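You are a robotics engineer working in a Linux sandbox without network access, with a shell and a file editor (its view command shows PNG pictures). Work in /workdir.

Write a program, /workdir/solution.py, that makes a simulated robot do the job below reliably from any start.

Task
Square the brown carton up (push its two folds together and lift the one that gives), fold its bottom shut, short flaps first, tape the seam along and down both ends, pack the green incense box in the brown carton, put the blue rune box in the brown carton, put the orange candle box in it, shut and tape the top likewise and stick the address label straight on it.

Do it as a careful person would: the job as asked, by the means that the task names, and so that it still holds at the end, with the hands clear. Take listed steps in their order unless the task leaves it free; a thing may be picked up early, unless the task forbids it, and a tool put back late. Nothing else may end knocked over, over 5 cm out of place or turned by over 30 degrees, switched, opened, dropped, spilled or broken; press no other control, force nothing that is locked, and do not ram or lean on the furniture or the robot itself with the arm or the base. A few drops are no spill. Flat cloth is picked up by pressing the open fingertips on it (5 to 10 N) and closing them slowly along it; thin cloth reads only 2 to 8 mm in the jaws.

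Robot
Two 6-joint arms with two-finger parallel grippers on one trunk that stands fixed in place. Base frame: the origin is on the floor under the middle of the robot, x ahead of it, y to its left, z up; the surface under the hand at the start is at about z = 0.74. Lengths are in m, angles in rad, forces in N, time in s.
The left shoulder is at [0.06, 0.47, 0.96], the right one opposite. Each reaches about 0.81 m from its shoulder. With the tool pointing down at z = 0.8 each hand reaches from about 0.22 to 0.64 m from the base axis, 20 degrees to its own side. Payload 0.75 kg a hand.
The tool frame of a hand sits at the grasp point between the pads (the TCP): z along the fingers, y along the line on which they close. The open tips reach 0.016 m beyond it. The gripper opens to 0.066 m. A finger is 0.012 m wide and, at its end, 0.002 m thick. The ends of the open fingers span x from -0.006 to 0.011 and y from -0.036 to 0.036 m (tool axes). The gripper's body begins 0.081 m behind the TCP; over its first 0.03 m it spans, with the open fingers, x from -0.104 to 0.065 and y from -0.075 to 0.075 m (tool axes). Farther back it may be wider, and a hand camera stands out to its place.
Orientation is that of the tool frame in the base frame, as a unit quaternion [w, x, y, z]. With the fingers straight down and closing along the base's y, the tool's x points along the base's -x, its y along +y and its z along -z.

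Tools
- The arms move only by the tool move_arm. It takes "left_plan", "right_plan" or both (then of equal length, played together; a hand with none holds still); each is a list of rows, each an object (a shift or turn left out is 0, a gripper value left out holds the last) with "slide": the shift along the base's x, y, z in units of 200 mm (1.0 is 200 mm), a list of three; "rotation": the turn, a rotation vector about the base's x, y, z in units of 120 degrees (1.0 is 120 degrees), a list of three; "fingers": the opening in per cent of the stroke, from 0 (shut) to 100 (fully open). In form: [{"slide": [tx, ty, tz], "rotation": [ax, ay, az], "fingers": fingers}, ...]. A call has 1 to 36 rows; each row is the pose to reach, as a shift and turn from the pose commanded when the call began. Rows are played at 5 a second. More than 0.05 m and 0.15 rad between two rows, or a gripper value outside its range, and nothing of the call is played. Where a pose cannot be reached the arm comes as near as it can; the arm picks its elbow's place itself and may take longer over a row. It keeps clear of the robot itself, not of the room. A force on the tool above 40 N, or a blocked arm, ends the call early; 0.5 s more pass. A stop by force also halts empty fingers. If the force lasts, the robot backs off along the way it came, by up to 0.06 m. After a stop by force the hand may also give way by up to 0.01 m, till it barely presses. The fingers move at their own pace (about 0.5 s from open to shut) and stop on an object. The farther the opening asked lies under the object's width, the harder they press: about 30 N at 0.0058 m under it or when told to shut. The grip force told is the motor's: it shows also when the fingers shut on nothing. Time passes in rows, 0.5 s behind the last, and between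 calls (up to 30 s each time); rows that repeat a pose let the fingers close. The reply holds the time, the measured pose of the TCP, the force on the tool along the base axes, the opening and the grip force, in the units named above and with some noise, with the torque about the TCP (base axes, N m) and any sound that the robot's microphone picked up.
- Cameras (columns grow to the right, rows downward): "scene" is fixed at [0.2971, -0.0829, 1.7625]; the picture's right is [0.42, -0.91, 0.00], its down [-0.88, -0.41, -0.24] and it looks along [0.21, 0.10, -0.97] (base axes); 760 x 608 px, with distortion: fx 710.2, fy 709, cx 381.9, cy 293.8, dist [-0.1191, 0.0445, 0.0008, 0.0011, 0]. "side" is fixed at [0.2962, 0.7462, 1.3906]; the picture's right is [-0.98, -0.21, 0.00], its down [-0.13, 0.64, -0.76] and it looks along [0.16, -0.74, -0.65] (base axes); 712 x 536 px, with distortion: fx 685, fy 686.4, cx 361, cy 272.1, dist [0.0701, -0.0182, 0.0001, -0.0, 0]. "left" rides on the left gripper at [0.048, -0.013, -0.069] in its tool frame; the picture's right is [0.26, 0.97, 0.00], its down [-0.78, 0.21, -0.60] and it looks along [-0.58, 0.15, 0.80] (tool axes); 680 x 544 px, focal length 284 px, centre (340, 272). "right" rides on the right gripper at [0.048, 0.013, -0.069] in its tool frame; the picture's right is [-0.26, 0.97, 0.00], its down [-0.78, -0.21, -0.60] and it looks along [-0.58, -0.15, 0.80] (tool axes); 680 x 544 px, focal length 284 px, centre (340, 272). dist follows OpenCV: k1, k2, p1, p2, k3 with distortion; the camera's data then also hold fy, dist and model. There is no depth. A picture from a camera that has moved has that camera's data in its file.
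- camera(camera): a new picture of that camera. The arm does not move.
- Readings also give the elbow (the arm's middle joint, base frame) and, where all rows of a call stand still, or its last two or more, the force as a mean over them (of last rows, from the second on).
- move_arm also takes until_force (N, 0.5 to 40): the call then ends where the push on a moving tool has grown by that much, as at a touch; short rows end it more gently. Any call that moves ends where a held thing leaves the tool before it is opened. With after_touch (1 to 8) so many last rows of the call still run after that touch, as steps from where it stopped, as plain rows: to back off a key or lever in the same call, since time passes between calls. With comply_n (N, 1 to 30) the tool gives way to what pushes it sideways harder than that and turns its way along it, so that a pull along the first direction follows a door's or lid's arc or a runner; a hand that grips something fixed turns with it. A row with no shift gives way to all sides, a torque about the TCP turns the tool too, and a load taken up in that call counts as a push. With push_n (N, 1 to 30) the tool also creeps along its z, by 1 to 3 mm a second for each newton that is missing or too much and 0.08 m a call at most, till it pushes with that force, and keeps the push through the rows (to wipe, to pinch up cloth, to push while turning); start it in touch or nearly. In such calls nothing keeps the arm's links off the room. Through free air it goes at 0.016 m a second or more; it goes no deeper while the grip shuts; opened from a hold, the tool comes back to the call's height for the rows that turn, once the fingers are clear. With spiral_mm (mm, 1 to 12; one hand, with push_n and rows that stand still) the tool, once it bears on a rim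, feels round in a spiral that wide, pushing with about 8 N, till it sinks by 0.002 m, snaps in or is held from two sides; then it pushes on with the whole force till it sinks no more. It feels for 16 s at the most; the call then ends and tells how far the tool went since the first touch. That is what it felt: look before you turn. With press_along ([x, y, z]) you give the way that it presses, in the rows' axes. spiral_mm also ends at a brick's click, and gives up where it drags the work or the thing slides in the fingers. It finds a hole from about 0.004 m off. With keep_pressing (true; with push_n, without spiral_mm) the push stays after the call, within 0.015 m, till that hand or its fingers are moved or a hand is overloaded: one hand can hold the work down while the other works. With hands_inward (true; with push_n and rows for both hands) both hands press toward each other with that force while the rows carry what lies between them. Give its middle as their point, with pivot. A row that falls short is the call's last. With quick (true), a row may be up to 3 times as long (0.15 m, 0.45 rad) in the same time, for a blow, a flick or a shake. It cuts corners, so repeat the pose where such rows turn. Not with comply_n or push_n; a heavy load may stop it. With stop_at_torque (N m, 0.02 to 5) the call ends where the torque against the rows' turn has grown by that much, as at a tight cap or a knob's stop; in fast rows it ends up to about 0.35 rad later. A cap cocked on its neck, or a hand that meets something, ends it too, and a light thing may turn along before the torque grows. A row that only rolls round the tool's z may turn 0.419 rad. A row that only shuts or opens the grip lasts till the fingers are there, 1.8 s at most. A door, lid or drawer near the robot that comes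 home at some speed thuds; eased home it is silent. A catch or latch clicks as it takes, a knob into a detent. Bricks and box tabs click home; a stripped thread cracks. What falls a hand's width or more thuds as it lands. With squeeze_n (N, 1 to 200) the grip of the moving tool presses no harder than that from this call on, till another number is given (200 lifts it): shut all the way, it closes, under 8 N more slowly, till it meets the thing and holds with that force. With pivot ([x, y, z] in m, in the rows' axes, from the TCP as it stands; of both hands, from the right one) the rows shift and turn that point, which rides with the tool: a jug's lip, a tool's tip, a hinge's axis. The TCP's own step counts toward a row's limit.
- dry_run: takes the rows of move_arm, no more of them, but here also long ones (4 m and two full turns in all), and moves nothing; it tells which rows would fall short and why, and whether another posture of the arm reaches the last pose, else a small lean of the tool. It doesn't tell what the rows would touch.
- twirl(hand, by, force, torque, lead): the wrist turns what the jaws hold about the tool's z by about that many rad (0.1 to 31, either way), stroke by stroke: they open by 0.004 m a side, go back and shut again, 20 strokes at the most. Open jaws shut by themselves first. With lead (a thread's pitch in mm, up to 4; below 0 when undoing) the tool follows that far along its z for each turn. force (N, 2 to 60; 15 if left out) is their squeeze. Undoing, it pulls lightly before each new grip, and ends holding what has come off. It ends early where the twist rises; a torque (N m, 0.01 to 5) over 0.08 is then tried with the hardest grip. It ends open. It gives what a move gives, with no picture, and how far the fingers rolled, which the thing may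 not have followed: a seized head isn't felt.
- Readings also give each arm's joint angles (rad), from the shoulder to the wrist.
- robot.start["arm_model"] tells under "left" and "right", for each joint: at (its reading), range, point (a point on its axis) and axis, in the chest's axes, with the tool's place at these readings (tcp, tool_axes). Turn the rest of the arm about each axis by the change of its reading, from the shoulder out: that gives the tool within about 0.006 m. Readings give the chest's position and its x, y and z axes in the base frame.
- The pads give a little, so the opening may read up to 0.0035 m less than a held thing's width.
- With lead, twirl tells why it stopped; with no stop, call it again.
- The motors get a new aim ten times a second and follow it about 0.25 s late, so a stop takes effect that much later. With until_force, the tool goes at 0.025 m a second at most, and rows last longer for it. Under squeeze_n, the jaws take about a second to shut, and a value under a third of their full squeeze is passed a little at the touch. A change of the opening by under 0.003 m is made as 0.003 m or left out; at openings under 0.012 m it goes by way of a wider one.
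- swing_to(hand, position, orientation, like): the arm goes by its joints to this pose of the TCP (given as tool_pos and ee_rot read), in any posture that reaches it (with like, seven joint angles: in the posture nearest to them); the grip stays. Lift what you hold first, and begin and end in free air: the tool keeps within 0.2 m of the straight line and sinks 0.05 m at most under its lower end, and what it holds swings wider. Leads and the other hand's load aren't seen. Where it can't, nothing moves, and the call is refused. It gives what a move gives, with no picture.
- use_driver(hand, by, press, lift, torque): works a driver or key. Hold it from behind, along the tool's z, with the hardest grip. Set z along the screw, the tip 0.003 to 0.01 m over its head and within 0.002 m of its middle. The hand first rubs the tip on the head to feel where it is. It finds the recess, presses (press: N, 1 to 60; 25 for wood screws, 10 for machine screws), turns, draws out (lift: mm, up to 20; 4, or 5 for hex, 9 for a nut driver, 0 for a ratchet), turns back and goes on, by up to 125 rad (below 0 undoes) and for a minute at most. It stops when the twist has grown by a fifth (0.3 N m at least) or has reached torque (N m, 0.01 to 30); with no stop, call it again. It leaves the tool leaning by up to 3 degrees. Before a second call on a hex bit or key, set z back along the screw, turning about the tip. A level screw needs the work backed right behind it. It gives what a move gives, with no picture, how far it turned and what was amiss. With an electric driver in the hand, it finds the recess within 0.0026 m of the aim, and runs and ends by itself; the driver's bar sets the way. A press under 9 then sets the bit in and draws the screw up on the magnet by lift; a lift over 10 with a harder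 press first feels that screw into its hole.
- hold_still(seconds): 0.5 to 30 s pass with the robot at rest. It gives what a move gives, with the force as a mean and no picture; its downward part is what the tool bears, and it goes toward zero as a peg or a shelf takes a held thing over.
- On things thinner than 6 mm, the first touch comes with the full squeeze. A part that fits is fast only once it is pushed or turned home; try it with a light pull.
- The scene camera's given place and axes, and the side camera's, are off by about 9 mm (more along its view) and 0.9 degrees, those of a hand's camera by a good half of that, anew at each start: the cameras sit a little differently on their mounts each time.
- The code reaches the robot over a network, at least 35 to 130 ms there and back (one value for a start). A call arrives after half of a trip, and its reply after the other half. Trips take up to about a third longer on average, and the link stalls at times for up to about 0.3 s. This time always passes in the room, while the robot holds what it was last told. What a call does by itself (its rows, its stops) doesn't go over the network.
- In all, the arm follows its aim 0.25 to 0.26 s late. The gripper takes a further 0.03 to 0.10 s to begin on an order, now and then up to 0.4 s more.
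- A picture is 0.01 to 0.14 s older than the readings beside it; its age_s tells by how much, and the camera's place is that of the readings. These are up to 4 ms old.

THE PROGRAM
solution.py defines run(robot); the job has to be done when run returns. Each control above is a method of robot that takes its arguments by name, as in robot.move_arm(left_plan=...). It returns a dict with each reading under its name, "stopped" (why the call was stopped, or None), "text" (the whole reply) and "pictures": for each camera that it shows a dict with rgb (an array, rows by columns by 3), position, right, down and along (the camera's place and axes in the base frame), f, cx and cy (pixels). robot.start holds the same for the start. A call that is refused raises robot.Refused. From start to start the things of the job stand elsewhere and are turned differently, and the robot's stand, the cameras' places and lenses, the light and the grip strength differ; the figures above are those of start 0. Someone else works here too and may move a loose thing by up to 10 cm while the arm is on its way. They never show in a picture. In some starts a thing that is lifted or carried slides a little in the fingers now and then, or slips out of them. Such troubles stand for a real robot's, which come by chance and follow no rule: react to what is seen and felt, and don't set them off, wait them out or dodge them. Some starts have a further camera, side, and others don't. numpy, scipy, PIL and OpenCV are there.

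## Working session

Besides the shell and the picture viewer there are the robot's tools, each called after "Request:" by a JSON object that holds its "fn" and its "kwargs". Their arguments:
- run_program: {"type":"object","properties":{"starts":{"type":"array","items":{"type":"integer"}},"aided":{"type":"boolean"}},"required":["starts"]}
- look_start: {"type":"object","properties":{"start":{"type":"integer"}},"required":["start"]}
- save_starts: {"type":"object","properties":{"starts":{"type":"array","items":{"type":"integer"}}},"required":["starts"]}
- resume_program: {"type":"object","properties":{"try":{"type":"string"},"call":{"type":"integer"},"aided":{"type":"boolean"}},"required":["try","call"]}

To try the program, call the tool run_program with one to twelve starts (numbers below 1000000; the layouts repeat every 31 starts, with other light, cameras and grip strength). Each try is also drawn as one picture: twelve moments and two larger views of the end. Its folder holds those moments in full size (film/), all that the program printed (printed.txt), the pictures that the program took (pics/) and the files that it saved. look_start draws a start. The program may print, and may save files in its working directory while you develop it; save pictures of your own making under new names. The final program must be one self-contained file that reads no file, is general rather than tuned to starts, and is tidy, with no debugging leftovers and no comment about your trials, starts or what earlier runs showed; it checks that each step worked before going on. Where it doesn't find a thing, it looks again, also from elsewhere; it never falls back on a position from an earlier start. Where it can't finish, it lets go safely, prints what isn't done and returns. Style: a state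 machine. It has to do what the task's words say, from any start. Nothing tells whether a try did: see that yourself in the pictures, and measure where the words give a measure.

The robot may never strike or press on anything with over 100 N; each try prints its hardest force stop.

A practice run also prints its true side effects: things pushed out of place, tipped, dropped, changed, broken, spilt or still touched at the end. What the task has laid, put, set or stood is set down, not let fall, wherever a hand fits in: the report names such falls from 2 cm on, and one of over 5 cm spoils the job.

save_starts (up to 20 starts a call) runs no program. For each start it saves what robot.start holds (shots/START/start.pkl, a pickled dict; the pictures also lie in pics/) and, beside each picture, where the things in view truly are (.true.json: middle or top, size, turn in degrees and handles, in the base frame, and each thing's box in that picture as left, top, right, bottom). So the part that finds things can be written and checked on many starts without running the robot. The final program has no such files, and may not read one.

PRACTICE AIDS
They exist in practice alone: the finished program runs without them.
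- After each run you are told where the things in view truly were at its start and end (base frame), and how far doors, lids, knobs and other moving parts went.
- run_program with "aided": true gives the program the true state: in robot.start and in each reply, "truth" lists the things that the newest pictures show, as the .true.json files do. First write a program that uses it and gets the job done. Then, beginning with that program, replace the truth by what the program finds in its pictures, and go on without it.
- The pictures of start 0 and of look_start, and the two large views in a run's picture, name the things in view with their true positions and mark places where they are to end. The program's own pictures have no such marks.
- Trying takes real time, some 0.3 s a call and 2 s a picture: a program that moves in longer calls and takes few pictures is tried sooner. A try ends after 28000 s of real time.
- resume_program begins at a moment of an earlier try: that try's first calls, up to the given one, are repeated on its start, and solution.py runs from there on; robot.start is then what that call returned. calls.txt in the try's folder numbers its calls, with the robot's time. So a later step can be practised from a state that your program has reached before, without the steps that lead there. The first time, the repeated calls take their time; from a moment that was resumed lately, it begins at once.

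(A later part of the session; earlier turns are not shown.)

```bash
cd /workdir && free -m; cat /sys/fs/cgroup/memory.max /sys/fs/cgroup/memory.peak /sys/fs/cgroup/memory.events 2>/dev/null; df -h /workdir | tail -1; ls -la runs/082_start69 | head; cat runs/082_start69/printed.txt | tail; for s in 93 67 81 74; do echo == $s; grep -v "^    " runs/082_start$s/log.txt | grep -v "^\[" | cut -c1-200 | sed 's/ tilt0//; s/ \/ [-0-9 ]*$//' ; done
```

```text
               total        used        free      shared  buff/cache   available
Mem:            3984         338        3541          13         333        3646
Swap:              0           0           0
/dev/vda        252G  4.0G   78G   5% /
total 1276
drwxr-xr-x   4 agent agent    4096 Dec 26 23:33 .
drwxr-xr-x 111 agent agent    4096 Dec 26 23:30 ..
-rw-r--r--   1 agent agent     890 Jan  1  1970 calls.txt
-rw-r--r--   1 agent agent   19112 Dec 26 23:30 ck_0000_SURVEY.pkl
drwxr-xr-x   2 agent agent    4096 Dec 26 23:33 film
-rw-r--r--   1 agent agent 1126380 Jan  1  1970 film.png
-rw-r--r--   1 agent agent       0 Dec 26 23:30 log.txt
drwxr-xr-x   2 agent agent    4096 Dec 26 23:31 pics
-rw-r--r--   1 agent agent       0 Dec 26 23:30 printed.txt
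== 93
0 SURVEY M (461,9,818) h90 2 0 0 0 0 | T d(-4,-1,-0) dh-0.2 2 0 -0 0 0
50 LINE_UP cf0.94 w0.99 M (466,-24,818) h90 2 0 0 0 0 | T d(-4,-1,-0) dh-0.2 2 0 -0 0 0
64 SQUARE cf0.89 feel(1,-1) w0.97 M (467,-72,818) h91 77 0 0 0 0 | T d(-3,-1,-0) dh-0.2 77 0 -0 0 0
93 STAND cf0.87 w0.99 M (428,3,866) h93 85 -7 -9 -1 -0 | T d(-3,-1,-0) dh-0.1 85 -7 -9 1 0
114 SHORT_FLAPS cf0.96 w0.92 M (428,-5,866) h92 85 57 69 -1 -0 | T d(-4,1,-0) dh-0.3 87 56 69 -2 0
129 SHORT_FLAPS cf0.83 w0.93 M (428,-7,866) h91 85 58 60 -1 -0 | T d(-2,0,-0) dh0.1 87 58 61 1 0
141 LONG_FLAPS cf0.70 w0.83 M (418,7,866) h98 85 78 78 48 51 | T d(-4,5,0) dh-0.3 90 87 87 47 51
173 TURN cf0.77 w0.76 M (458,-73,866) h124 85 78 78 48 51 | T d(-0,-5,0) dh-0.3 90 87 87 45 50
188 TAKE_GUN cf0.75 w23.5 M (458,-73,866) h124 85 78 78 48 51 | T d(-0,-5,0) dh-0.2 90 87 87 45 50
204 TAPE rg0.67/13(0,2,-1) rg0.52/13(1,1,-2) cf0.74 FLAWED M (459,-73,866) h124 85 90 90 90 90 | T d(5,-11,0) dh0.5 90 90 90 90 90
253 TAPE rg0.55/13(6,5,-2) cf0.64 FLAWED M (457,-74,866) h124 85 90 90 90 90 | T d(5,-9,0) dh-0.4 90 90 90 90 90
287 TAPE rg0.56/12(6,1,-1) cf0.64 FLAWED M (455,-74,866) h124 85 90 90 90 90 | T d(5,-10,0) dh0.2 90 90 90 90 90
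324 PUT_GUN tr0.91 M (455,-74,866) h124 85 90 90 90 90 | T d(5,-10,0) dh0.1 90 90 90 90 90
340 INSPECT_TAPE ################# M (449,-70,866) h123 85 90 90 90 90 | T d(-0,-6,0) dh-0.4 90 90 90 90 90
345 TURN cf0.78 w0.79 M (420,3,866) h92 85 90 90 90 90 | T d(-4,4,0) dh-0.3 90 90 90 90 90
359 TIP_OVER cf0.70 w0.85 M (467,3,818) h90 85 0 2 1 -3 | T d(-5,4,0) dh0.2 90 1 -0 0 -0
378 STAND cf0.70 w0.96 M (420,-2,793) h90 90 -9 -8 0 0 | T d(-3,-2,0) dh0.0 90 -8 -9 0 -0
403 SPREAD cf0.92 w0.96 M (424,-5,793) h89 90 -9 -8 -41 -39 | T d(-4,-1,1) dh0.0 90 -8 -9 -40 -39
417 SPREAD cf0.91 w0.95 M (422,-6,793) h88 90 -43 -42 -41 -39 | T d(-4,-1,1) dh-0.1 90 -42 -42 -40 -39
430 PICK cf1.00 w34.6 M (422,-6,793) h88 90 -43 -42 -41 -39 | T d(-3,-1,1) dh-0.1 90 -42 -42 -40 -39
443 STOW cf0.85 w0.95 tr0.84 green(1,45,-32)2 M (422,-6,793) h88 90 -43 -42 -41 -39 | T d(-3,-1,1) dh-0.2 90 -42 -42 -40 -39
459 PICK cf1.00 w51.6 M (422,-6,793) h88 90 -43 -42 -41 -39 | T d(-3,-1,1) dh-0.2 90 -42 -42 -40 -39
470 STOW cf0.83 w0.94 tr0.82 blue (-43,-22,-30)-1 M (422,-6,793) h88 90 -43 -42 -41 -39 | T d(-3,-1,1) dh-0.3 90 -42 -42 -40 -39
486 PICK cf1.00 w54.5 M (422,-6,793) h88 90 -43 -42 -41 -39 | T d(-3,-1,1) dh-0.3 90 -42 -42 -40 -39
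497 STOW cf0.90 w0.94 tr0.69 orang(44,-25,-21)0 M (422,-6,793) h88 90 -43 -42 -41 -39 | T d(-4,-1,1) dh-0.3 90 -42 -42 -40 -39
514 SHORT_FLAPS cf0.87 w0.88 M (424,-6,793) h87 90 61 64 -41 -39 | T d(-4,-1,1) dh-0.3 90 62 64 -40 -39
529 LONG_FLAPS cf0.90 w0.77 M (413,-12,793) h85 90 78 78 46 47 | T d(-3,-2,1) dh-0.2 90 87 86 46 -39
565 TURN cf0.78 w0.82 M (455,-75,793) h121 90 78 78 46 47 | T d(-4,-1,1) dh-0.2 90 87 86 45 -29
580 TAKE_GUN cf0.77 w23.3 M (455,-75,793) h121 90 78 78 46 47 | T d(-4,-1,1) dh-0.2 90 87 86 45 -29
596 TAPE rg0.69/11(-6,0,-2) rg0.55/11(-4,2,-1) cf0.72 FLAWED M (455,-73,793) h121 90 90 90 90 90 | T d(-7,-5,0) dh2.3 90 86 86 46 -40
644 TAPE rg0.57/10(-2,6,-1) rg0.56/10(-1,6,-1) cf0.73 FLAWED M (456,-69,793) h119 90 90 90 90 90 | T d(-19,-0,0) dh-2.8 90 86 87 46 -40
683 TAPE TROUBLE #701 the brown carton is not where it was ['tape', 'come_to', 'confirm'] rg0.55/8(-12,-22,-3) rg0.54/8(-12,-23,-2) last0.18 M (456,-69,793) h119 90 90 90 90 90 | T d(-19,-0,0) dh-2.8 
701 RECOVER M (471,-69,793) h121 90 90 90 90 90 | T d(-4,-1,1) dh-0.3 90 86 87 46 -40
calls 707 cpu 129
== 67
0 SURVEY M (478,6,818) h90 2 0 0 0 0 | T d(-3,4,-0) dh0.5 2 0 -0 0 0
50 SQUARE cf0.89 feel(1,-2) w0.95 M (478,-4,818) h91 77 0 0 0 0 | T d(-3,3,-0) dh0.4 77 0 -0 0 0
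79 STAND cf0.79 w0.98 M (425,2,866) h90 88 -9 -9 1 1 | T d(-2,3,-0) dh0.5 88 -8 -9 1 0
100 SHORT_FLAPS cf0.96 w0.88 M (427,-7,866) h89 88 57 61 1 1 | T d(-3,3,-0) dh0.4 87 57 63 -1 -0
115 SHORT_FLAPS cf0.91 w0.92 M (426,-6,866) h90 88 66 61 1 1 | T d(-3,2,-0) dh0.6 88 66 63 -0 -1
129 LONG_FLAPS cf0.74 w0.72 M (483,52,866) h91 88 78 78 34 20 | T d(2,3,-4) dh-0.1 89 87 84 36 17
159 TURN cf0.83 w0.94 M (427,-1,866) h92 88 78 78 34 20 | T d(-2,3,-0) dh0.4 89 87 84 36 17
174 LONG_FLAPS cf0.73 w0.95 M (422,4,866) h93 88 78 78 49 53 | T d(-3,4,-0) dh0.5 90 87 87 48 52
202 TURN cf0.86 w0.89 M (454,-69,866) h124 88 78 78 49 53 | T d(-2,4,-0) dh0.7 89 87 87 46 51
215 TAKE_GUN cf0.88 w21.8 M (454,-69,866) h124 88 78 78 49 53 | T d(-2,4,-0) dh0.7 89 87 87 46 51
227 TAPE rg0.72/12(-3,2,-3) rg0.54/12(-2,4,-1) cf0.84 OK M (453,-69,866) h124 88 90 90 90 90 | T d(-1,-0,0) dh0.4 90 90 90 90 90
  #279 swing_to was refused: it found no way there; nothing moved
277 PUT_GUN tr0.89 M (453,-69,866) h124 88 90 90 90 90 | T d(-1,-0,0) dh0.4 90 90 90 90 90
293 INSPECT_TAPE ################# M (451,-65,866) h125 88 90 90 90 90 | T d(-3,4,0) dh0.8 90 90 90 90 90
298 TURN cf0.87 w0.91 M (425,-2,866) h92 88 90 90 90 90 | T d(-3,3,0) dh0.6 90 90 90 90 90
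313 TIP_OVER cf0.85 w0.87 M (465,1,818) h90 88 4 2 -2 -0 | T d(-2,5,0) dh0.9 90 0 -0 1 -0
331 STAND cf0.75 w0.94 M (424,-1,793) h90 90 -8 -9 0 1 | T d(-2,3,0) dh0.5 90 -8 -9 1 -0
357 SPREAD cf0.92 w0.93 M (425,-6,793) h88 90 -8 -9 -40 -37 | T d(-3,3,1) dh0.5 90 -8 -9 -39 -37
371 SPREAD cf0.92 w0.94 M (423,-4,793) h88 90 -42 -42 -40 -37 | T d(-3,3,1) dh0.5 90 -42 -41 -39 -37
384 PICK TROUBLE #412 the green incense box is not to be seen ['pick', 'spot', 'find'] last0.00 M (423,-4,793) h88 90 -42 -42 -40 -37 | T d(-3,3,1) dh0.5 90 -42 -41 -39 -37
412 RECOVER M (422,-4,793) h88 90 -42 -42 -39 -37 | T d(-3,3,1) dh0.4 90 -42 -41 -39 -37
421 PICK TROUBLE #449 the green incense box is not to be seen ['pick', 'spot', 'find'] last0.04 M (422,-4,793) h88 90 -42 -42 -39 -37 | T d(-3,3,1) dh0.4 90 -42 -41 -39 -37
449 RECOVER M (423,-4,793) h88 90 -43 -42 -39 -37 | T d(-3,3,1) dh0.5 90 -42 -41 -39 -37
458 PICK TROUBLE #486 the green incense box is not to be seen ['pick', 'spot', 'find'] last0.01 M (423,-4,793) h88 90 -43 -42 -39 -37 | T d(-3,3,1) dh0.5 90 -42 -41 -39 -37
486 RECOVER M (422,-4,793) h88 90 -42 -42 -39 -37 | T d(-3,4,1) dh0.4 90 -42 -41 -39 -37
495 PICK TROUBLE #523 the green incense box is not to be seen ['pick', 'spot', 'find'] last0.06 M (422,-4,793) h88 90 -42 -42 -39 -37 | T d(-3,4,1) dh0.5 90 -42 -41 -39 -37
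523 RECOVER M (423,-4,793) h88 90 -42 -42 -39 -36 | T d(-3,3,1) dh0.5 90 -42 -41 -39 -37
532 PICK TROUBLE #560 the green incense box is not to be seen ['pick', 'spot', 'find'] last0.04 M (423,-4,793) h88 90 -42 -42 -39 -36 | T d(-3,3,1) dh0.5 90 -42 -41 -39 -37
calls 560 cpu 122
== 81
0 SURVEY M (500,-28,818) h89 2 0 0 0 0 | T d(-3,-3,-0) dh-0.2 2 0 -0 0 0
50 LINE_UP cf1.00 w0.98 M (469,-28,818) h90 2 0 0 0 0 | T d(-3,-2,-0) dh-0.1 2 0 -0 0 0
63 SQUARE cf0.86 feel(3,-1) w0.97 M (469,-41,818) h91 78 0 0 0 0 | T d(-3,-3,-0) dh0.0 78 0 -0 0 0
92 STAND cf0.80 w0.98 M (437,2,866) h92 85 -9 -9 0 -0 | T d(-3,-3,-0) dh0.0 86 -8 -9 1 0
114 SHORT_FLAPS cf0.98 w0.87 M (439,1,866) h91 85 65 63 0 -0 | T d(-3,-2,-0) dh-0.2 87 65 64 -2 -1
129 LONG_FLAPS cf0.72 w0.20 M (373,-8,866) h112 85 78 78 38 28 | T d(-4,-0,-0) dh0.0 88 88 87 38 28
162 TURN cf0.80 w0.94 M (429,-1,866) h92 85 78 78 38 28 | T d(-3,-1,-0) dh-0.6 88 88 87 38 28
177 LONG_FLAPS cf0.84 w0.89 M (423,6,866) h94 85 78 78 47 51 | T d(-3,1,-0) dh-0.3 90 87 87 48 52
211 TURN cf0.74 w0.81 M (456,-74,866) h124 85 78 78 47 51 | T d(0,-7,0) dh0.1 89 87 87 46 51
  #240 STOP stopped in row 5 (right hand): the held thing left the tool; the commanded pose is now the measured one
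226 TAKE_GUN TROUBLE #240 stopped in row 5 (right hand): the held thing left the tool; the commanded pose is now the measured one ['follow', 'play', 'check'] cf0.86 w23.8 last0.86 M (456,-74,866) h124
240 RECOVER M (456,-74,866) h124 85 78 78 47 51 | T d(-0,-7,0) dh0.1 89 87 87 46 51
249 TAKE_GUN cf0.81 w23.9 M (456,-74,866) h124 85 78 78 47 51 | T d(-0,-7,0) dh0.1 89 87 87 46 51
265 TAPE rg0.69/-5(3,4,-2) rg0.57/-6(2,3,-2) cf0.85 FLAWED M (455,-73,866) h124 85 90 90 90 90 | T d(2,-10,0) dh0.8 90 90 90 90 90
312 TAPE rg0.58/-2(6,4,-3) rg0.56/-2(5,7,-3) cf0.80 FLAWED M (452,-69,866) h123 85 90 90 90 90 | T d(-2,-3,0) dh-0.1 90 90 90 90 90
357 TAPE rg0.61/-0(-2,3,-2) rg0.57/-0(-0,3,-2) cf0.81 OK M (452,-69,866) h123 85 90 90 90 90 | T d(-4,-1,0) dh0.0 90 90 90 90 90
404 PUT_GUN tr0.90 M (452,-69,866) h123 85 90 90 90 90 | T d(-4,-1,0) dh0.0 90 90 90 90 90
424 INSPECT_TAPE ################# M (456,-76,866) h123 85 90 90 90 90 | T d(0,-7,0) dh0.1 90 90 90 90 90
429 TURN cf0.80 w0.87 M (430,1,866) h92 85 90 90 90 90 | T d(-3,1,0) dh-0.4 90 90 90 90 90
443 TIP_OVER cf0.74 w0.86 M (467,-19,818) h89 85 -1 0 -0 -2 | T d(-3,3,0) dh0.1 90 0 -0 1 -0
462 STAND cf0.61 w0.94 M (431,3,793) h88 90 -10 -9 0 2 | T d(-3,-4,0) dh0.2 90 -8 -10 1 -0
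488 SPREAD cf0.94 w0.95 M (433,-1,793) h86 90 -10 -9 -41 -40 | T d(-3,-3,1) dh-0.1 90 -8 -10 -40 -40
502 SPREAD cf0.93 w0.95 M (431,-2,793) h86 90 -43 -42 -41 -40 | T d(-3,-3,1) dh-0.0 90 -42 -42 -40 -40
516 PICK TROUBLE #522 the green incense box is not where it was ['pick', 'come_to', 'confirm'] last0.01 M (431,-2,793) h86 90 -43 -42 -41 -40 | T d(-3,-3,1) dh-0.0 90 -42 -42 -40 -40
522 RECOVER M (431,-2,793) h86 90 -43 -42 -40 -40 | T d(-3,-3,1) dh0.0 90 -42 -42 -40 -40
531 PICK TROUBLE #559 the green incense box is not to be seen ['pick', 'spot', 'find'] last0.01 M (431,-2,793) h86 90 -43 -42 -40 -40 | T d(-3,-3,1) dh-0.0 90 -42 -42 -40 -40
559 RECOVER M (431,-2,793) h86 90 -43 -42 -40 -39 | T d(-3,-3,1) dh-0.1 90 -42 -42 -40 -40
568 PICK TROUBLE #596 the green incense box is not to be seen ['pick', 'spot', 'find'] last0.02 M (431,-2,793) h86 90 -43 -42 -40 -39 | T d(-3,-3,1) dh-0.1 90 -42 -42 -40 -40
596 RECOVER M (431,-1,793) h86 90 -43 -42 -40 -40 | T d(-3,-3,1) dh-0.0 90 -42 -42 -40 -40
605 PICK TROUBLE #633 the green incense box is not to be seen ['pick', 'spot', 'find'] last0.00 M (431,-1,793) h86 90 -43 -42 -40 -40 | T d(-3,-3,1) dh-0.0 90 -42 -42 -40 -40
calls 633 cpu 130
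== 74
0 SURVEY M (423,-39,818) h91 2 0 0 0 0 | T d(-0,-1,-0) dh-0.1 2 0 -0 0 0
59 LINE_UP cf0.98 w0.99 M (472,-50,818) h83 2 0 0 0 0 | T d(-1,-1,-0) dh-0.1 2 0 -0 0 0
73 LINE_UP cf0.97 w1.00 M (472,-50,818) h83 2 0 0 0 0 | T d(-1,-1,-0) dh-0.2 2 0 -0 0 0
87 LINE_UP cf0.97 w0.99 M (473,-51,818) h82 2 0 0 0 0 | T d(-1,-1,-0) dh-0.1 2 0 -0 0 0
100 SQUARE cf0.92 feel(2,-1) w0.98 M (466,-101,818) h83 77 0 0 0 0 | T d(-1,-1,-0) dh-0.1 77 0 -0 0 0
129 STAND cf0.75 w0.95 M (420,0,866) h90 87 -7 -9 1 1 | T d(-1,-1,-0) dh-0.0 87 -9 -10 1 0
151 SHORT_FLAPS cf0.97 w0.89 M (420,-12,866) h89 87 57 62 1 1 | T d(-2,0,-0) dh0.3 87 57 62 -1 0
166 SHORT_FLAPS cf0.89 w0.88 M (421,-10,866) h88 87 64 62 1 1 | T d(-1,-0,0) dh0.0 87 65 62 -2 -0
178 LONG_FLAPS cf0.76 w0.92 M (409,-2,866) h97 87 78 78 48 54 | T d(-1,0,-0) dh-0.0 89 87 88 48 52
212 TURN cf0.83 w0.84 M (455,-72,866) h124 87 78 78 48 54 | T d(-0,-2,-0) dh-0.1 89 88 88 47 52
227 TAKE_GUN cf0.89 w21.6 M (455,-72,866) h124 87 78 78 48 54 | T d(-0,-2,-0) dh-0.1 89 88 88 47 52
240 TAPE rg0.79/12(3,4,1) rg0.62/11(0,1,0) cf0.78 OK M (455,-73,866) h124 87 90 90 90 90 | T d(3,-9,0) dh0.3 89 90 90 90 90
285 PUT_GUN tr0.85 M (455,-73,866) h124 87 90 90 90 90 | T d(3,-9,0) dh0.3 89 90 90 90 90
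303 INSPECT_TAPE ################# M (452,-67,866) h123 87 90 90 90 90 | T d(0,-3,0) dh-0.0 89 90 90 90 90
308 TURN cf0.80 w0.91 M (420,-1,866) h92 87 90 90 90 90 | T d(-2,0,0) dh-0.3 89 90 90 90 90
323 TIP_OVER cf0.80 w0.87 M (466,-71,818) h90 87 0 1 2 -2 | T d(-1,4,-0) dh0.3 89 0 -0 0 -0
342 STAND cf0.69 w0.92 M (422,-3,793) h90 90 -7 -11 -1 1 | T d(-0,-0,1) dh0.0 89 -8 -10 0 -0
368 SPREAD cf0.96 w0.96 M (424,-9,793) h88 90 -7 -11 -41 -38 | T d(-1,-0,1) dh0.2 89 -8 -10 -40 -39
381 SPREAD cf0.94 w0.97 M (422,-12,793) h87 90 -43 -42 -41 -38 | T d(-1,-0,1) dh-0.2 89 -43 -41 -40 -39
395 PICK cf0.98 w34.4 M (422,-12,793) h87 90 -43 -42 -41 -38 | T d(-2,-0,1) dh-0.2 89 -43 -41 -40 -39
411 STOW cf0.88 w0.97 tr0.95 green(-9,46,-32)-3 M (422,-12,793) h87 90 -43 -42 -40 -39 | T d(-1,-0,1) dh-0.0 89 -43 -41 -40 -39
432 PICK cf1.00 w51.4 M (422,-12,793) h87 90 -43 -42 -40 -39 | T d(-1,-0,1) dh-0.0 89 -43 -41 -40 -39
446 STOW cf0.85 w0.97 tr0.82 blue (-45,-21,-29)1 M (422,-12,793) h87 90 -43 -42 -40 -39 | T d(-1,-0,1) dh-0.1 89 -43 -41 -40 -39
460 PICK cf1.00 w54.2 M (422,-12,793) h87 90 -43 -42 -40 -39 | T d(-1,-0,1) dh-0.1 89 -43 -41 -40 -39
472 STOW cf0.90 w0.95 tr0.82 orang(47,-23,-20)-1 M (422,-12,793) h87 90 -43 -42 -40 -39 | T d(-2,-0,1) dh-0.1 89 -43 -41 -40 -39
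491 SHORT_FLAPS cf0.92 w0.94 M (425,-12,793) h87 90 63 62 -40 -39 | T d(-1,-0,1) dh-0.1 89 62 61 -40 -39
506 LONG_FLAPS cf0.92 w0.92 M (411,-14,793) h90 90 78 78 46 54 | T d(-0,-1,1) dh-0.1 89 88 87 47 52
542 TURN cf0.87 w0.94 M (452,-68,793) h124 90 78 78 46 54 | T d(-0,-1,1) dh0.1 89 88 87 47 52
557 TAKE_GUN cf0.86 w21.6 M (452,-68,793) h124 90 78 78 46 54 | T d(-0,-1,1) dh0.2 89 88 87 47 52
  #576 swing_to was refused: it found no way there; nothing moved
574 TAPE rg0.78/14(-0,2,-2) cf0.90 FLAWED M (453,-67,793) h124 90 90 90 90 90 | T d(1,-1,1) dh0.8 89 90 90 90 90
616 TAPE rg0.60/14(-0,6,-2) cf0.75 FLAWED M (450,-66,793) h124 90 90 90 90 90 | T d(-2,1,1) dh0.1 89 90 90 90 90
  #653 swing_to was refused: it found no way there; nothing moved
651 PUT_GUN tr0.89 M (450,-66,793) h124 90 90 90 90 90 | T d(-2,1,1) dh0.1 89 90 90 90 90
669 INSPECT_TAPE ################# M (451,-68,793) h124 90 90 90 90 90 | T d(-1,-1,1) dh0.2 89 90 90 90 90
674 PEEL cf1.00 w0.2 M (451,-68,793) h124 90 90 90 90 90 | T d(-1,-1,1) dh0.2 89 90 90 90 90
684 STICK cf0.85 tr1.00 (30, -25, -90) M (452,-67,793) h123 90 90 90 90 90 | T d(1,-1,1) dh-0.3 89 90 90 90 90
703 INSPECT_LABEL True tr1.00 addre(2,-27,53)0 M0.6 M (451,-66,793) h124 90 90 90 90 90 | T d(-1,-1,1) dh0.0 89 90 90 90 90
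calls 710 cpu 192
```

```bash
cd /workdir; ls; wc -l p/*.py; free -m; nproc
```

```text
__pycache__
an1.py
an10.py
an11.py
an12.py
an2.py
an3.py
an4.py
an5.py
an6.py
an7.py
an8.py
an9.py
ck.py
core.py
crop.py
e1.py
ed.py
ex
last.sh
lib.py
mk.sh
mosaic.py
off.py
old
p
par.sh
pics
rd.py
res.sh
runs
sent.py
shots
show.sh
sl.sh
solution.py
src
start0
t1.py
t10.py
t11.py
t12.py
t13.py
t14.py
t15.py
t16.py
t17.py
t18.py
t19.py
t2.py
t20.py
t21.py
t22.py
t23.py
t24.py
t25.py
t26.py
t27.py
t3.py
t4.py
t5.py
t6.py
t7.py
t8.py
t8b.py
t9.py
v
   239 p/a_math.py
   246 p/b_things.py
   293 p/c_sight.py
   244 p/d_motion.py
   125 p/e_plan.py
   303 p/f_cell.py
   417 p/g_carton.py
   303 p/h_tape.py
   237 p/i_pack.py
   195 p/j_job.py
   116 p/z_dbg.py
  2718 total
               total        used        free      shared  buff/cache   available
Mem:            3984         328        3579          13         305        3655
Swap:              0           0           0
2
```

```bash
cd /workdir; cat p/a_math.py p/b_things.py
```

```text
"""Erect a carton, tape it, pack three boxes, shut it and label it, with two soft arms."""

import itertools
import math
from collections import Counter
from enum import Enum
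from functools import partial

import cv2
import numpy as np
from scipy.spatial.transform import Rotation

X, Y, Z = np.eye(3)
rad, deg = math.radians, math.degrees


class Trouble(Exception):
    """A step did not turn out as it should."""


class NoWay(Trouble):
    """No way was found to do a step; nothing has moved."""


# ------------------------------------------------------------------ geometry

def vec(*numbers):
    return np.array(numbers, float)


def norm(v):
    return float(np.linalg.norm(v))


def unit(v):
    return v / np.maximum(np.linalg.norm(v, axis=-1, keepdims=True), 1e-12)


def wrap(angle, period=2 * math.pi):
    return (angle + period / 2) % period - period / 2


def ramp(start, end, step):
    """Values from start (left out) to end, at most a step apart."""
    return np.linspace(start, end, max(1, math.ceil(abs(end - start) / step)) + 1)[1:]


def rv(v):
    """Rotation matrix of a rotation vector."""
    return cv2.Rodrigues(np.array(v, float))[0]


def lg(R):
    """Rotation vector of a rotation matrix."""
    w = vec(R[2, 1] - R[1, 2], R[0, 2] - R[2, 0], R[1, 0] - R[0, 1]) / 2
    s, c = norm(w), (R[0, 0] + R[1, 1] + R[2, 2] - 1) / 2
    if c < -0.9:
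        return Rotation.from_matrix(R).as_rotvec()
    return w if s < 1e-9 else w * (math.atan2(s, c) / s)


def spin(axis, angle):
    """Rotation matrix, or matrices, about a coordinate axis."""
    i, j, R = (axis + 1) % 3, (axis + 2) % 3, np.zeros(np.shape(angle) + (3, 3))
    c, s = np.cos(angle), np.sin(angle)
    R[..., axis, axis], R[..., i, i], R[..., j, j], R[..., j, i], R[..., i, j] = 1, c, c, s, -s
    return R


def Rx(angle):
    return spin(0, angle)


def Ry(angle):
    return spin(1, angle)


def Rz(angle):
    return spin(2, angle)


def from_quat(q):
    return Rotation.from_quat(np.roll(q, -1)).as_matrix()


def to_quat(R):
    return np.roll(Rotation.from_matrix(R).as_quat(), 1).tolist()


class Pose:
    """A rigid frame; `@` chains frames or maps points."""

    def __init__(self, p=(0, 0, 0), R=None):
        self.p = np.array(p, float)
        self.R = np.eye(3) if R is None else R

    def __matmul__(self, other):
        if isinstance(other, Pose):
            return Pose(self.p + self.R @ other.p, self.R @ other.R)
        return np.asarray(other, float) @ self.R.T + self.p

    def inv(self):
        return Pose(-self.R.T @ self.p, self.R.T)

    def moved(self, shift):
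        return Pose(self.p + shift, self.R)

    def backed(self, distance):
        return self.moved(-self.R[:, 2] * distance)

    def toward(self, other, t):
        return Pose(self.p + (other.p - self.p) * t, rv(lg(other.R @ self.R.T) * t) @ self.R)

    def gap(self, other):
        return norm(other.p - self.p), norm(lg(other.R @ self.R.T))

    @property
    def yaw(self):
        return math.atan2(self.R[1, 0], self.R[0, 0])


def flat_pose(x, y, yaw, z=0.0):
    return Pose((x, y, z), Rz(yaw))


def aim(heading, lean, roll=0.0):
    """Tool axes (angles in degrees): fingers down, leant so that they point towards the heading."""
    return Rz(rad(heading)) @ Ry(rad(180 - lean)) @ Rz(rad(roll))


class Guess:
    """Numbers to be estimated: what is expected, how far off that may be (0: fixed) and the best value so far."""

    def __init__(self, expected, spread):
        self.expected, self.spread = np.array(expected, float), np.array(spread, float)
        self.value = self.expected.copy()

    @property
    def pose(self):
        return Pose(self.value[:3], rv(self.value[3:]))


# ------------------------------------------------------------------ arm model

UPPER_ARM, FOREARM, HAND_LENGTH, ELBOW_BEND = 0.30594, 0.3, 0.1997, 0.1974
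LIMITS = np.array([[-3.054, 3.054], [-1.815, 1.2217], [0.035, 3.107],
                   [-3.054, 3.054], [-1.8326, 2.199], [-3.054, 3.054]])
RANGE = np.array([[-1.2, 1.75], [-0.7, 1.2], [0.47, 2.9],          # the part of the limits that plans may use
                  [-3.0, 3.0], [-1.79, 2.15], [-3.0, 3.0]])
STRAIGHT_WRIST = 0.2                                                # tool paths keep the wrist bent by more than this
STIFFNESS = vec(78, 340, 320, 48, 110, 25)
STROKE = 0.066
TIP, FORE_CORNER, REAR_CORNER = vec(0.003, 0, 0.016), vec(-0.003, 0, 0.016), vec(0.0095, 0, 0.016)

# The hand as balls (x, y, z, radius; tool frame). A finger's y counts from its pad.
FINGER_BALLS = np.array([(x, r, z, r) for z, r, across in (
    (13.5, 2.5, (-1, 7)), (5, 3.5, (-3.5, 9)), (-5, 5, (-6, 10)), (-17, 7.5, (-8, 11)), (-33, 10.5, (-11, 12)),
    (-52, 14, (-14, 14)), (-72, 15, (-8, 8))) for x in across]) / 1000
HAND_BALLS = np.array([(0, y, -97, 18) for y in (-60, -30, 0, 30, 60)] + [
    (53, 0, -83, 17), (32, 0, -97, 12), (-82, 0, -118, 28), (-45, 0, -118, 18), (0, 0, -125, 32), (0, 0, -162, 31),
    (0, 0, -200, 37)]) / 1000
FINGERTIPS = 20         # so many of an arm's first balls make up the fingers' free ends


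class Limb:
    """The geometry of the left arm (side 1) or the right one (side -1)."""

    def __init__(self, side):
        self.side, self.mounting = side, Guess(np.zeros(3), (0.004, 0.0025, 0.0025))

    @property
    def shoulder(self):
        return vec(0.06, 0.47 * self.side, 0.96) + self.mounting.value

    def chain(self, q):
        """For one posture or many: the tool's pose, the elbow, the wrist and the joints' axes."""
        m = -self.side
        R = Rz(m * q[..., 0]) @ Ry(q[..., 1] + ELBOW_BEND)
        elbow, pitch = self.shoulder + R[..., 2] * UPPER_ARM, R[..., 1]
        R = R @ Ry(q[..., 2] - ELBOW_BEND)
        wrist, fore = elbow + R[..., 2] * FOREARM, R[..., 2]
        R = R @ Rz(m * q[..., 3])
        nod = R[..., 1]
        R = R @ Ry(q[..., 4]) @ Rz(m * q[..., 5])
        return Pose(wrist + R[..., 2] * HAND_LENGTH, R), elbow, wrist, (m * Z, pitch, pitch, m * fore, nod, m * R[..., 2])

    def fk(self, q):
        return self.chain(q)[0]

    def jacobian(self, q):
        tool, elbow, wrist, axes = self.chain(q)
        points = np.array([self.shoulder] * 2 + [elbow] + [wrist] * 3)
        return tool, np.vstack([np.cross(axes, tool.p - points).T, np.transpose(axes)])

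    def ik(self, poses, bend):
        """Postures for these poses with the wrist bent one way (1) or the other (-1); too far gives a straight elbow."""
        m, R = -self.side, np.array([pose.R for pose in poses])
        w = np.array([pose.p for pose in poses]) - R[..., 2] * HAND_LENGTH - self.shoulder
        c = ((w * w).sum(-1) - UPPER_ARM ** 2 - FOREARM ** 2) / (2 * UPPER_ARM * FOREARM)
        waist, elbow = np.arctan2(w[:, 1], w[:, 0]), np.arccos(np.clip(c, -1, 1))
        lift = (np.arctan2(np.hypot(w[:, 0], w[:, 1]), w[:, 2])
                - np.arctan2(FOREARM * np.sin(elbow), UPPER_ARM + FOREARM * np.cos(elbow)))
        M = bend * np.swapaxes(Rz(waist) @ Ry(lift + elbow), 1, 2) @ R
        return np.column_stack([m * waist, lift - ELBOW_BEND, elbow + ELBOW_BEND - np.maximum(c - 1, 0),
                                m * np.arctan2(M[:, 1, 2], M[:, 0, 2]), bend * np.arccos(np.clip(bend * M[:, 2, 2], -1, 1)),
                                m * np.arctan2(M[:, 2, 1], -M[:, 2, 0])])

    def sag_and_friction(self, q):
        """How far a joint's command has to lead its reading: against gravity, and against friction."""
        tool, elbow, wrist, axes = self.chain(q)
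        base, along = self.shoulder, tool.R[:, 2]
        links = [(0.8, base + (elbow - base) * 0.7), (0.32, elbow + (wrist - elbow) * 0.35),
                 (0.41, elbow + (wrist - elbow) * 0.8), (0.1, wrist + along * 0.04),
                 (0.55, wrist + along * 0.1 - tool.R[:, 0] * 0.01)]
        torque, mass, moment = np.zeros(6), 0.0, np.zeros(3)
        for j, pivot in zip(range(5, 0, -1), (wrist, wrist, wrist, elbow, base)):
            mass, moment = mass + links[j - 1][0], moment + links[j - 1][0] * links[j - 1][1]
            lever = moment - mass * pivot
            torque[j] = 9.81 * (lever[0] * axes[j][1] - lever[1] * axes[j][0])
        sag = vec(0, -1.85, 0.9, 0, -1.0, 0) - vec(0, 2.85, 2.9, 16, 7, 0) * torque
        return sag * 1e-3, vec(4.9, 4.0 + 1.2 * abs(torque[1]), 8.5, 4.3, 3.2, 7.5) * 1e-3

    def cover(self, postures, opening, held=None):
        """Middles (posture, ball, 3) and radii of the balls that cover the arm and what it holds."""
        fingers = [(FINGER_BALLS + vec(0, opening / 2, 0, 0)) * vec(1, side, 1, 1) for side in (1, -1)]
        own = np.vstack([np.stack(fingers, 1).reshape(-1, 4), HAND_BALLS] + ([] if held is None else [held]))
        tool, elbow, wrist, _ = self.chain(postures)
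        links = [wrist + (elbow - wrist) * t for t in np.linspace(0.15, 1, 7)]
        links += [elbow + (self.shoulder - elbow) * t for t in (0.2, 0.4, 0.6)]
        middles = np.concatenate([tool.p[:, None] + own[:, :3] @ np.swapaxes(tool.R, 1, 2), np.stack(links, 1)], 1)
        return middles, np.r_[own[:, 3], 0.04, 0.04, 0.034, 0.03, 0.03, 0.035, 0.05, 0.05, 0.05, 0.05]


def ease(postures):
    """How far a run of postures stays from what an arm cannot do (rad); below 0 it cannot follow it."""
    if len(postures) > 1 and np.abs(np.diff(postures, axis=0)).max() > 2.5:
        return -1.0
    return float(min((postures - RANGE[:, 0]).min(), (RANGE[:, 1] - postures).min(),
                     np.abs(postures[:, 4]).min() - STRAIGHT_WRIST))


# ------------------------------------------------------------------ things

TABLE, TRAY = 0.74, 0.749
LENGTH, WIDTH, HEIGHT, BOARD, FLAP = 0.22, 0.15, 0.101, 0.0035, 0.075
HALF_LENGTH, HALF_WIDTH = LENGTH / 2 + BOARD, WIDTH / 2 + BOARD
HINGE = {"left": 0.0472, "right": 0.0472, "near": 0.0513, "far": 0.0513}
ON_FLAPS, ON_BOTTOM = HINGE["near"] + FLAP, HINGE["near"] + BOARD / 2
BOXES = {"green incense box": ("green", (0.15, 0.036, 0.026)), "blue rune box": ("blue", (0.085, 0.052, 0.032)),
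         "orange candle box": ("orange", (0.055, 0.055, 0.05))}
LABEL_LENGTH, LABEL_WIDTH, FEEDER_TOP = 0.114, 0.076, 0.824
ROLLER = 0.0125
ROUGHLY, CLOSELY = (0.03, 0.03, 0, 0, 0, 0.3), (0.004, 0.004, 0, 0, 0, 0.04)       # spreads of a pose on a level top


class Solid:
    """A box shape, or a drum about its z: the pose of its middle, its size and its colour."""

    def __init__(self, pose, size, colour=None, drum=False):
        self.pose = pose if isinstance(pose, Pose) else Pose(pose)
        self.half, self.colour, self.drum = np.asarray(size, float) / 2, colour, drum

    def placed(self, frame):
        return Solid(frame @ self.pose, self.half * 2, self.colour, self.drum)

    def distance(self, points):
        """Signed distance of points from its surface."""
        local = (points - self.pose.p) @ self.pose.R
        d = np.abs(local) - self.half
        if self.drum:
            d[..., 0], d[..., 1] = np.hypot(local[..., 0], local[..., 1]) - self.half[0], -1
        return np.linalg.norm(np.maximum(d, 0), axis=-1) + np.minimum(d.max(axis=-1), 0)

    def corners(self):
        if self.drum:
            return self.pose @ self.edges(0.02)[0]
        return self.pose @ (self.half * np.array(list(itertools.product((-1, 1), repeat=3))))

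    def edges(self, step):
        """Points along its edges and the edges' directions, in its own frame."""
        if self.drum:
            angle = ramp(0, 2 * math.pi, min(0.6, step / self.half[0]))
            rim = Rz(np.tile(angle, 2))
            return rim[..., 0] * self.half[0] + np.repeat([Z, -Z], len(angle), 0) * self.half[2], rim[..., 1]
        points, directions = [], []
        for axis in np.flatnonzero(self.half > step / 2):
            along, n = np.eye(3)[axis], round(2 * self.half[axis] / step)
            run = ((np.arange(n) + 0.5) / n * 2 - 1)[:, None] * along
            points += [(run + np.insert(signs, axis, 0)) * self.half for signs in itertools.product((-1, 1), repeat=2)]
            directions += [np.tile(along, (4 * n, 1))]
        return np.vstack(points), np.vstack(directions)

    def hit(self, eye, rays):
        """How far along each ray from the eye it is met (inf if not), and its normal there."""
        o, d = (eye - self.pose.p) @ self.pose.R, rays @ self.pose.R + 1e-12
        near, far = (-self.half * np.sign(d) - o) / d, (self.half * np.sign(d) - o) / d
        if self.drum:
            a, b = (d[:, :2] ** 2).sum(1), d[:, :2] @ o[:2]
            root = b * b - a * (o[:2] @ o[:2] - self.half[0] ** 2)
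            root = np.sign(root) * np.sqrt(np.abs(root))
            near[:, :2], far[:, :2] = ((-b - root) / a)[:, None], ((-b + root) / a)[:, None]
        depth = near.max(1)
        return np.where((depth < far.min(1)) & (depth > 0), depth, np.inf), self.pose.R.T[near.argmax(1)]

    def balls(self):
        """Rows (x, y, z, radius) of balls that roughly fill it."""
        radius = max(self.half.min(), 0.006)
        grid = [np.linspace(-1, 1, math.ceil(h / radius * 1.3)) * (h - radius) if h > radius else [0] for h in self.half]
        middles = self.pose @ np.array(list(itertools.product(*grid)))
        middles = middles[self.distance(middles) < -0.7 * self.half.min()]
        return np.column_stack([middles, np.full(len(middles), radius)])


class Thing:
    """Solids that move as one. Its pose is a base, a correction that is being estimated, and how it rests."""

    def __init__(self, name, parts, rest=Pose(), symmetry=2 * math.pi, weight=0.0, balance=(0, 0, 0)):
        self.name, self.parts, self.rest, self.symmetry = name, parts, rest, symmetry
        self.weight, self.balance = weight, balance
        self.base = self.shift = None
        self.put(Pose())

    def put(self, base, spread=ROUGHLY):
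        self.base, self.shift = base, Guess(np.zeros(6), spread)

    @property
    def ground(self):
        return self.base @ self.shift.pose

    @property
    def pose(self):
        return self.ground @ self.rest

    def solids(self):
        pose = self.pose
        return [part.placed(pose) for part in self.shape()]

    @property
    def centre(self):
        return np.mean([solid.pose.p for solid in self.solids()], axis=0)

    def balls(self, pose):
        return np.vstack([part.placed(pose).balls() for part in self.parts])

    def shape(self):
        return self.parts

    def guesses(self):
        return [self.shift]


class Carton(Thing):
    """The carton about the middle of its walls: x along it to the left, y to the near wall, z to the end in work.

    Its form is the angle between its walls, then how far each flap of that end is folded (degrees).
    """

    FLAPS = tuple(HINGE)

    def __init__(self):
        super().__init__("brown carton", [])
        self.form = Guess((2, 0, 0, 0, 0), np.zeros(5))
        self.taped = self.bottom_shut = False       # the end in work, and the other one
        self.contents = {}              # boxes, with their poses on the frame of its top
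        self.lay()

    def lay(self):
        self.rest, self.lying = Pose(Z * (TABLE + HALF_WIDTH), Rx(-math.pi / 2)), True

    def stand(self):
        self.rest, self.lying = Pose(Z * (TABLE + self.foot)), False

    def expect(self, **angles):
        """Set angles, by the name of a flap or as skew, each as (value, spread); the others stay as they are."""
        form = Guess(self.form.value, np.zeros(5))
        for name, (value, spread) in angles.items():
            i = (("skew",) + self.FLAPS).index(name)
            form.expected[i], form.value[i], form.spread[i] = value, value, spread
        self.form = form

    def doubts(self):
        """Those of its angles that are free to change and can be seen, each as (value, spread)."""
        folded = min(self.flap("near"), self.flap("far"))
        free = () if self.lying or folded > 85 else self.FLAPS[2:] if folded > 35 else self.FLAPS
        doubts = {name: (self.flap(name), 25) for name in free}
        if not self.bottom_shut and self.flap("left") < 45:
            doubts["skew"] = self.skew, 40 if self.lying else 12
        return doubts

    @property
    def guise(self):
        """All that is known of it, to be taken up again later."""
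        return dict(vars(self))

    @guise.setter
    def guise(self, guise):
        vars(self).update(guise)

    @property
    def foot(self):
        return ON_BOTTOM if self.bottom_shut else ON_FLAPS

    @property
    def skew(self):
        return self.form.value[0]

    def flap(self, name):
        return self.form.value[1 + self.FLAPS.index(name)]

    @property
    def middle(self):
        return self.pose @ Pose(-X * WIDTH / 2 * math.cos(rad(self.skew)))

    @property
    def top(self):
        """The frame at the height of the walls' upper edge."""
        return self.middle @ Pose(Z * HEIGHT / 2)

    def shape(self):
        """The four walls, the four flaps of the end in work, the other four, then what is inside."""
        across = -vec(math.cos(rad(self.skew)), math.sin(rad(self.skew)), 0)
        near = Y * WIDTH / 2
        sides = ((near + (X * LENGTH + across * WIDTH) / 2, across, WIDTH),
                 (near + (across * WIDTH - X * LENGTH) / 2, -across, WIDTH),
                 (near, X, LENGTH), (near + across * WIDTH, -X, LENGTH))
        walls, flaps = [], {1: [], -1: []}
        for name, (inner, along, width) in zip(self.FLAPS, sides):
            wall = Pose(inner, np.column_stack([along, (-along[1], along[0], 0), Z])) @ Pose(Y * BOARD / 2)
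            walls.append(Solid(wall, (width, BOARD, HEIGHT), "card"))
            for end, angle in ((1, self.flap(name)), (-1, 90.0 * self.bottom_shut)):
                plate = wall @ Pose(Z * end * HINGE[name], Rx(end * rad(angle))) @ Pose(Z * end * FLAP / 2)
                flaps[end].append(Solid(plate, (width - 0.004, BOARD, FLAP), "card"))
        inside = [Solid(pose.moved(Z * HEIGHT / 2), box.half * 2) for box, pose in self.contents.items()]
        return walls + flaps[1] + flaps[-1] + inside

    def guesses(self):
        return [self.shift, self.form]


class Box(Thing):
    """One of the boxes to be packed."""

    def __init__(self, name):
        super().__init__(name, [], symmetry=math.pi, weight=0.8)
        self.colour, (length, width, height) = BOXES[name]
        self.faces = ((length, width, height), (length, height, width), (width, height, length))
        self.lay(self.faces[0])

    def lay(self, size):
        self.parts, self.rest = [Solid(Pose(), size, self.colour)], Pose(Z * (TRAY + size[2] / 2))

    @property
    def half(self):
        return self.parts[0].half


def make_gun():
    """The tape gun about its roller: x from the handle to the roller, y to the roll, z up as it lies."""
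    return Thing("tape gun", [Solid((-0.229, 0.032, 0), (0.129, 0.02, 0.03), "red"),
                              Solid((-0.105, 0.059, 0), (0.074, 0.074, 0.05), "red", drum=True),
                              Solid((-0.105, 0.059, 0), (0.107, 0.107, 0.048), "tape", drum=True),
                              Solid((0, 0, 0), (0.025, 0.025, 0.052), "dark", drum=True),
                              Solid((-0.09, 0.02, -0.0275), (0.19, 0.05, 0.003))],
                 Pose(Z * (TRAY + 0.029)), weight=5.9, balance=(-0.12, 0.04, 0))


def make_label():
    """The label, x from its free end inwards."""
    return Thing("address label", [Solid(Pose(), (LABEL_LENGTH, LABEL_WIDTH, 0.0006), "white")], symmetry=math.pi)


def make_feeder():
    """The feeder about its label."""
    return Thing("label feeder", make_label().parts + [Solid((0.03, 0, -0.0385), (0.109, 0.118, 0.073), "dark")],
                 Pose(Z * FEEDER_TOP))


def make_tray(name, length, width):
    return Thing(name, [Solid(Pose(), (length, width, TRAY - TABLE), "card")], Pose(Z * (TRAY + TABLE) / 2), math.pi)


def make_leaflet():
    """The leaflet about the middle of its foot; it leans towards x."""
    sheet = Pose(R=Ry(rad(30))) @ Pose(Z * 0.15)
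    return Thing("leaflet", [Solid(sheet, (0.003, 0.42, 0.3), "white")], Pose(Z * (TABLE + 0.004)))
```

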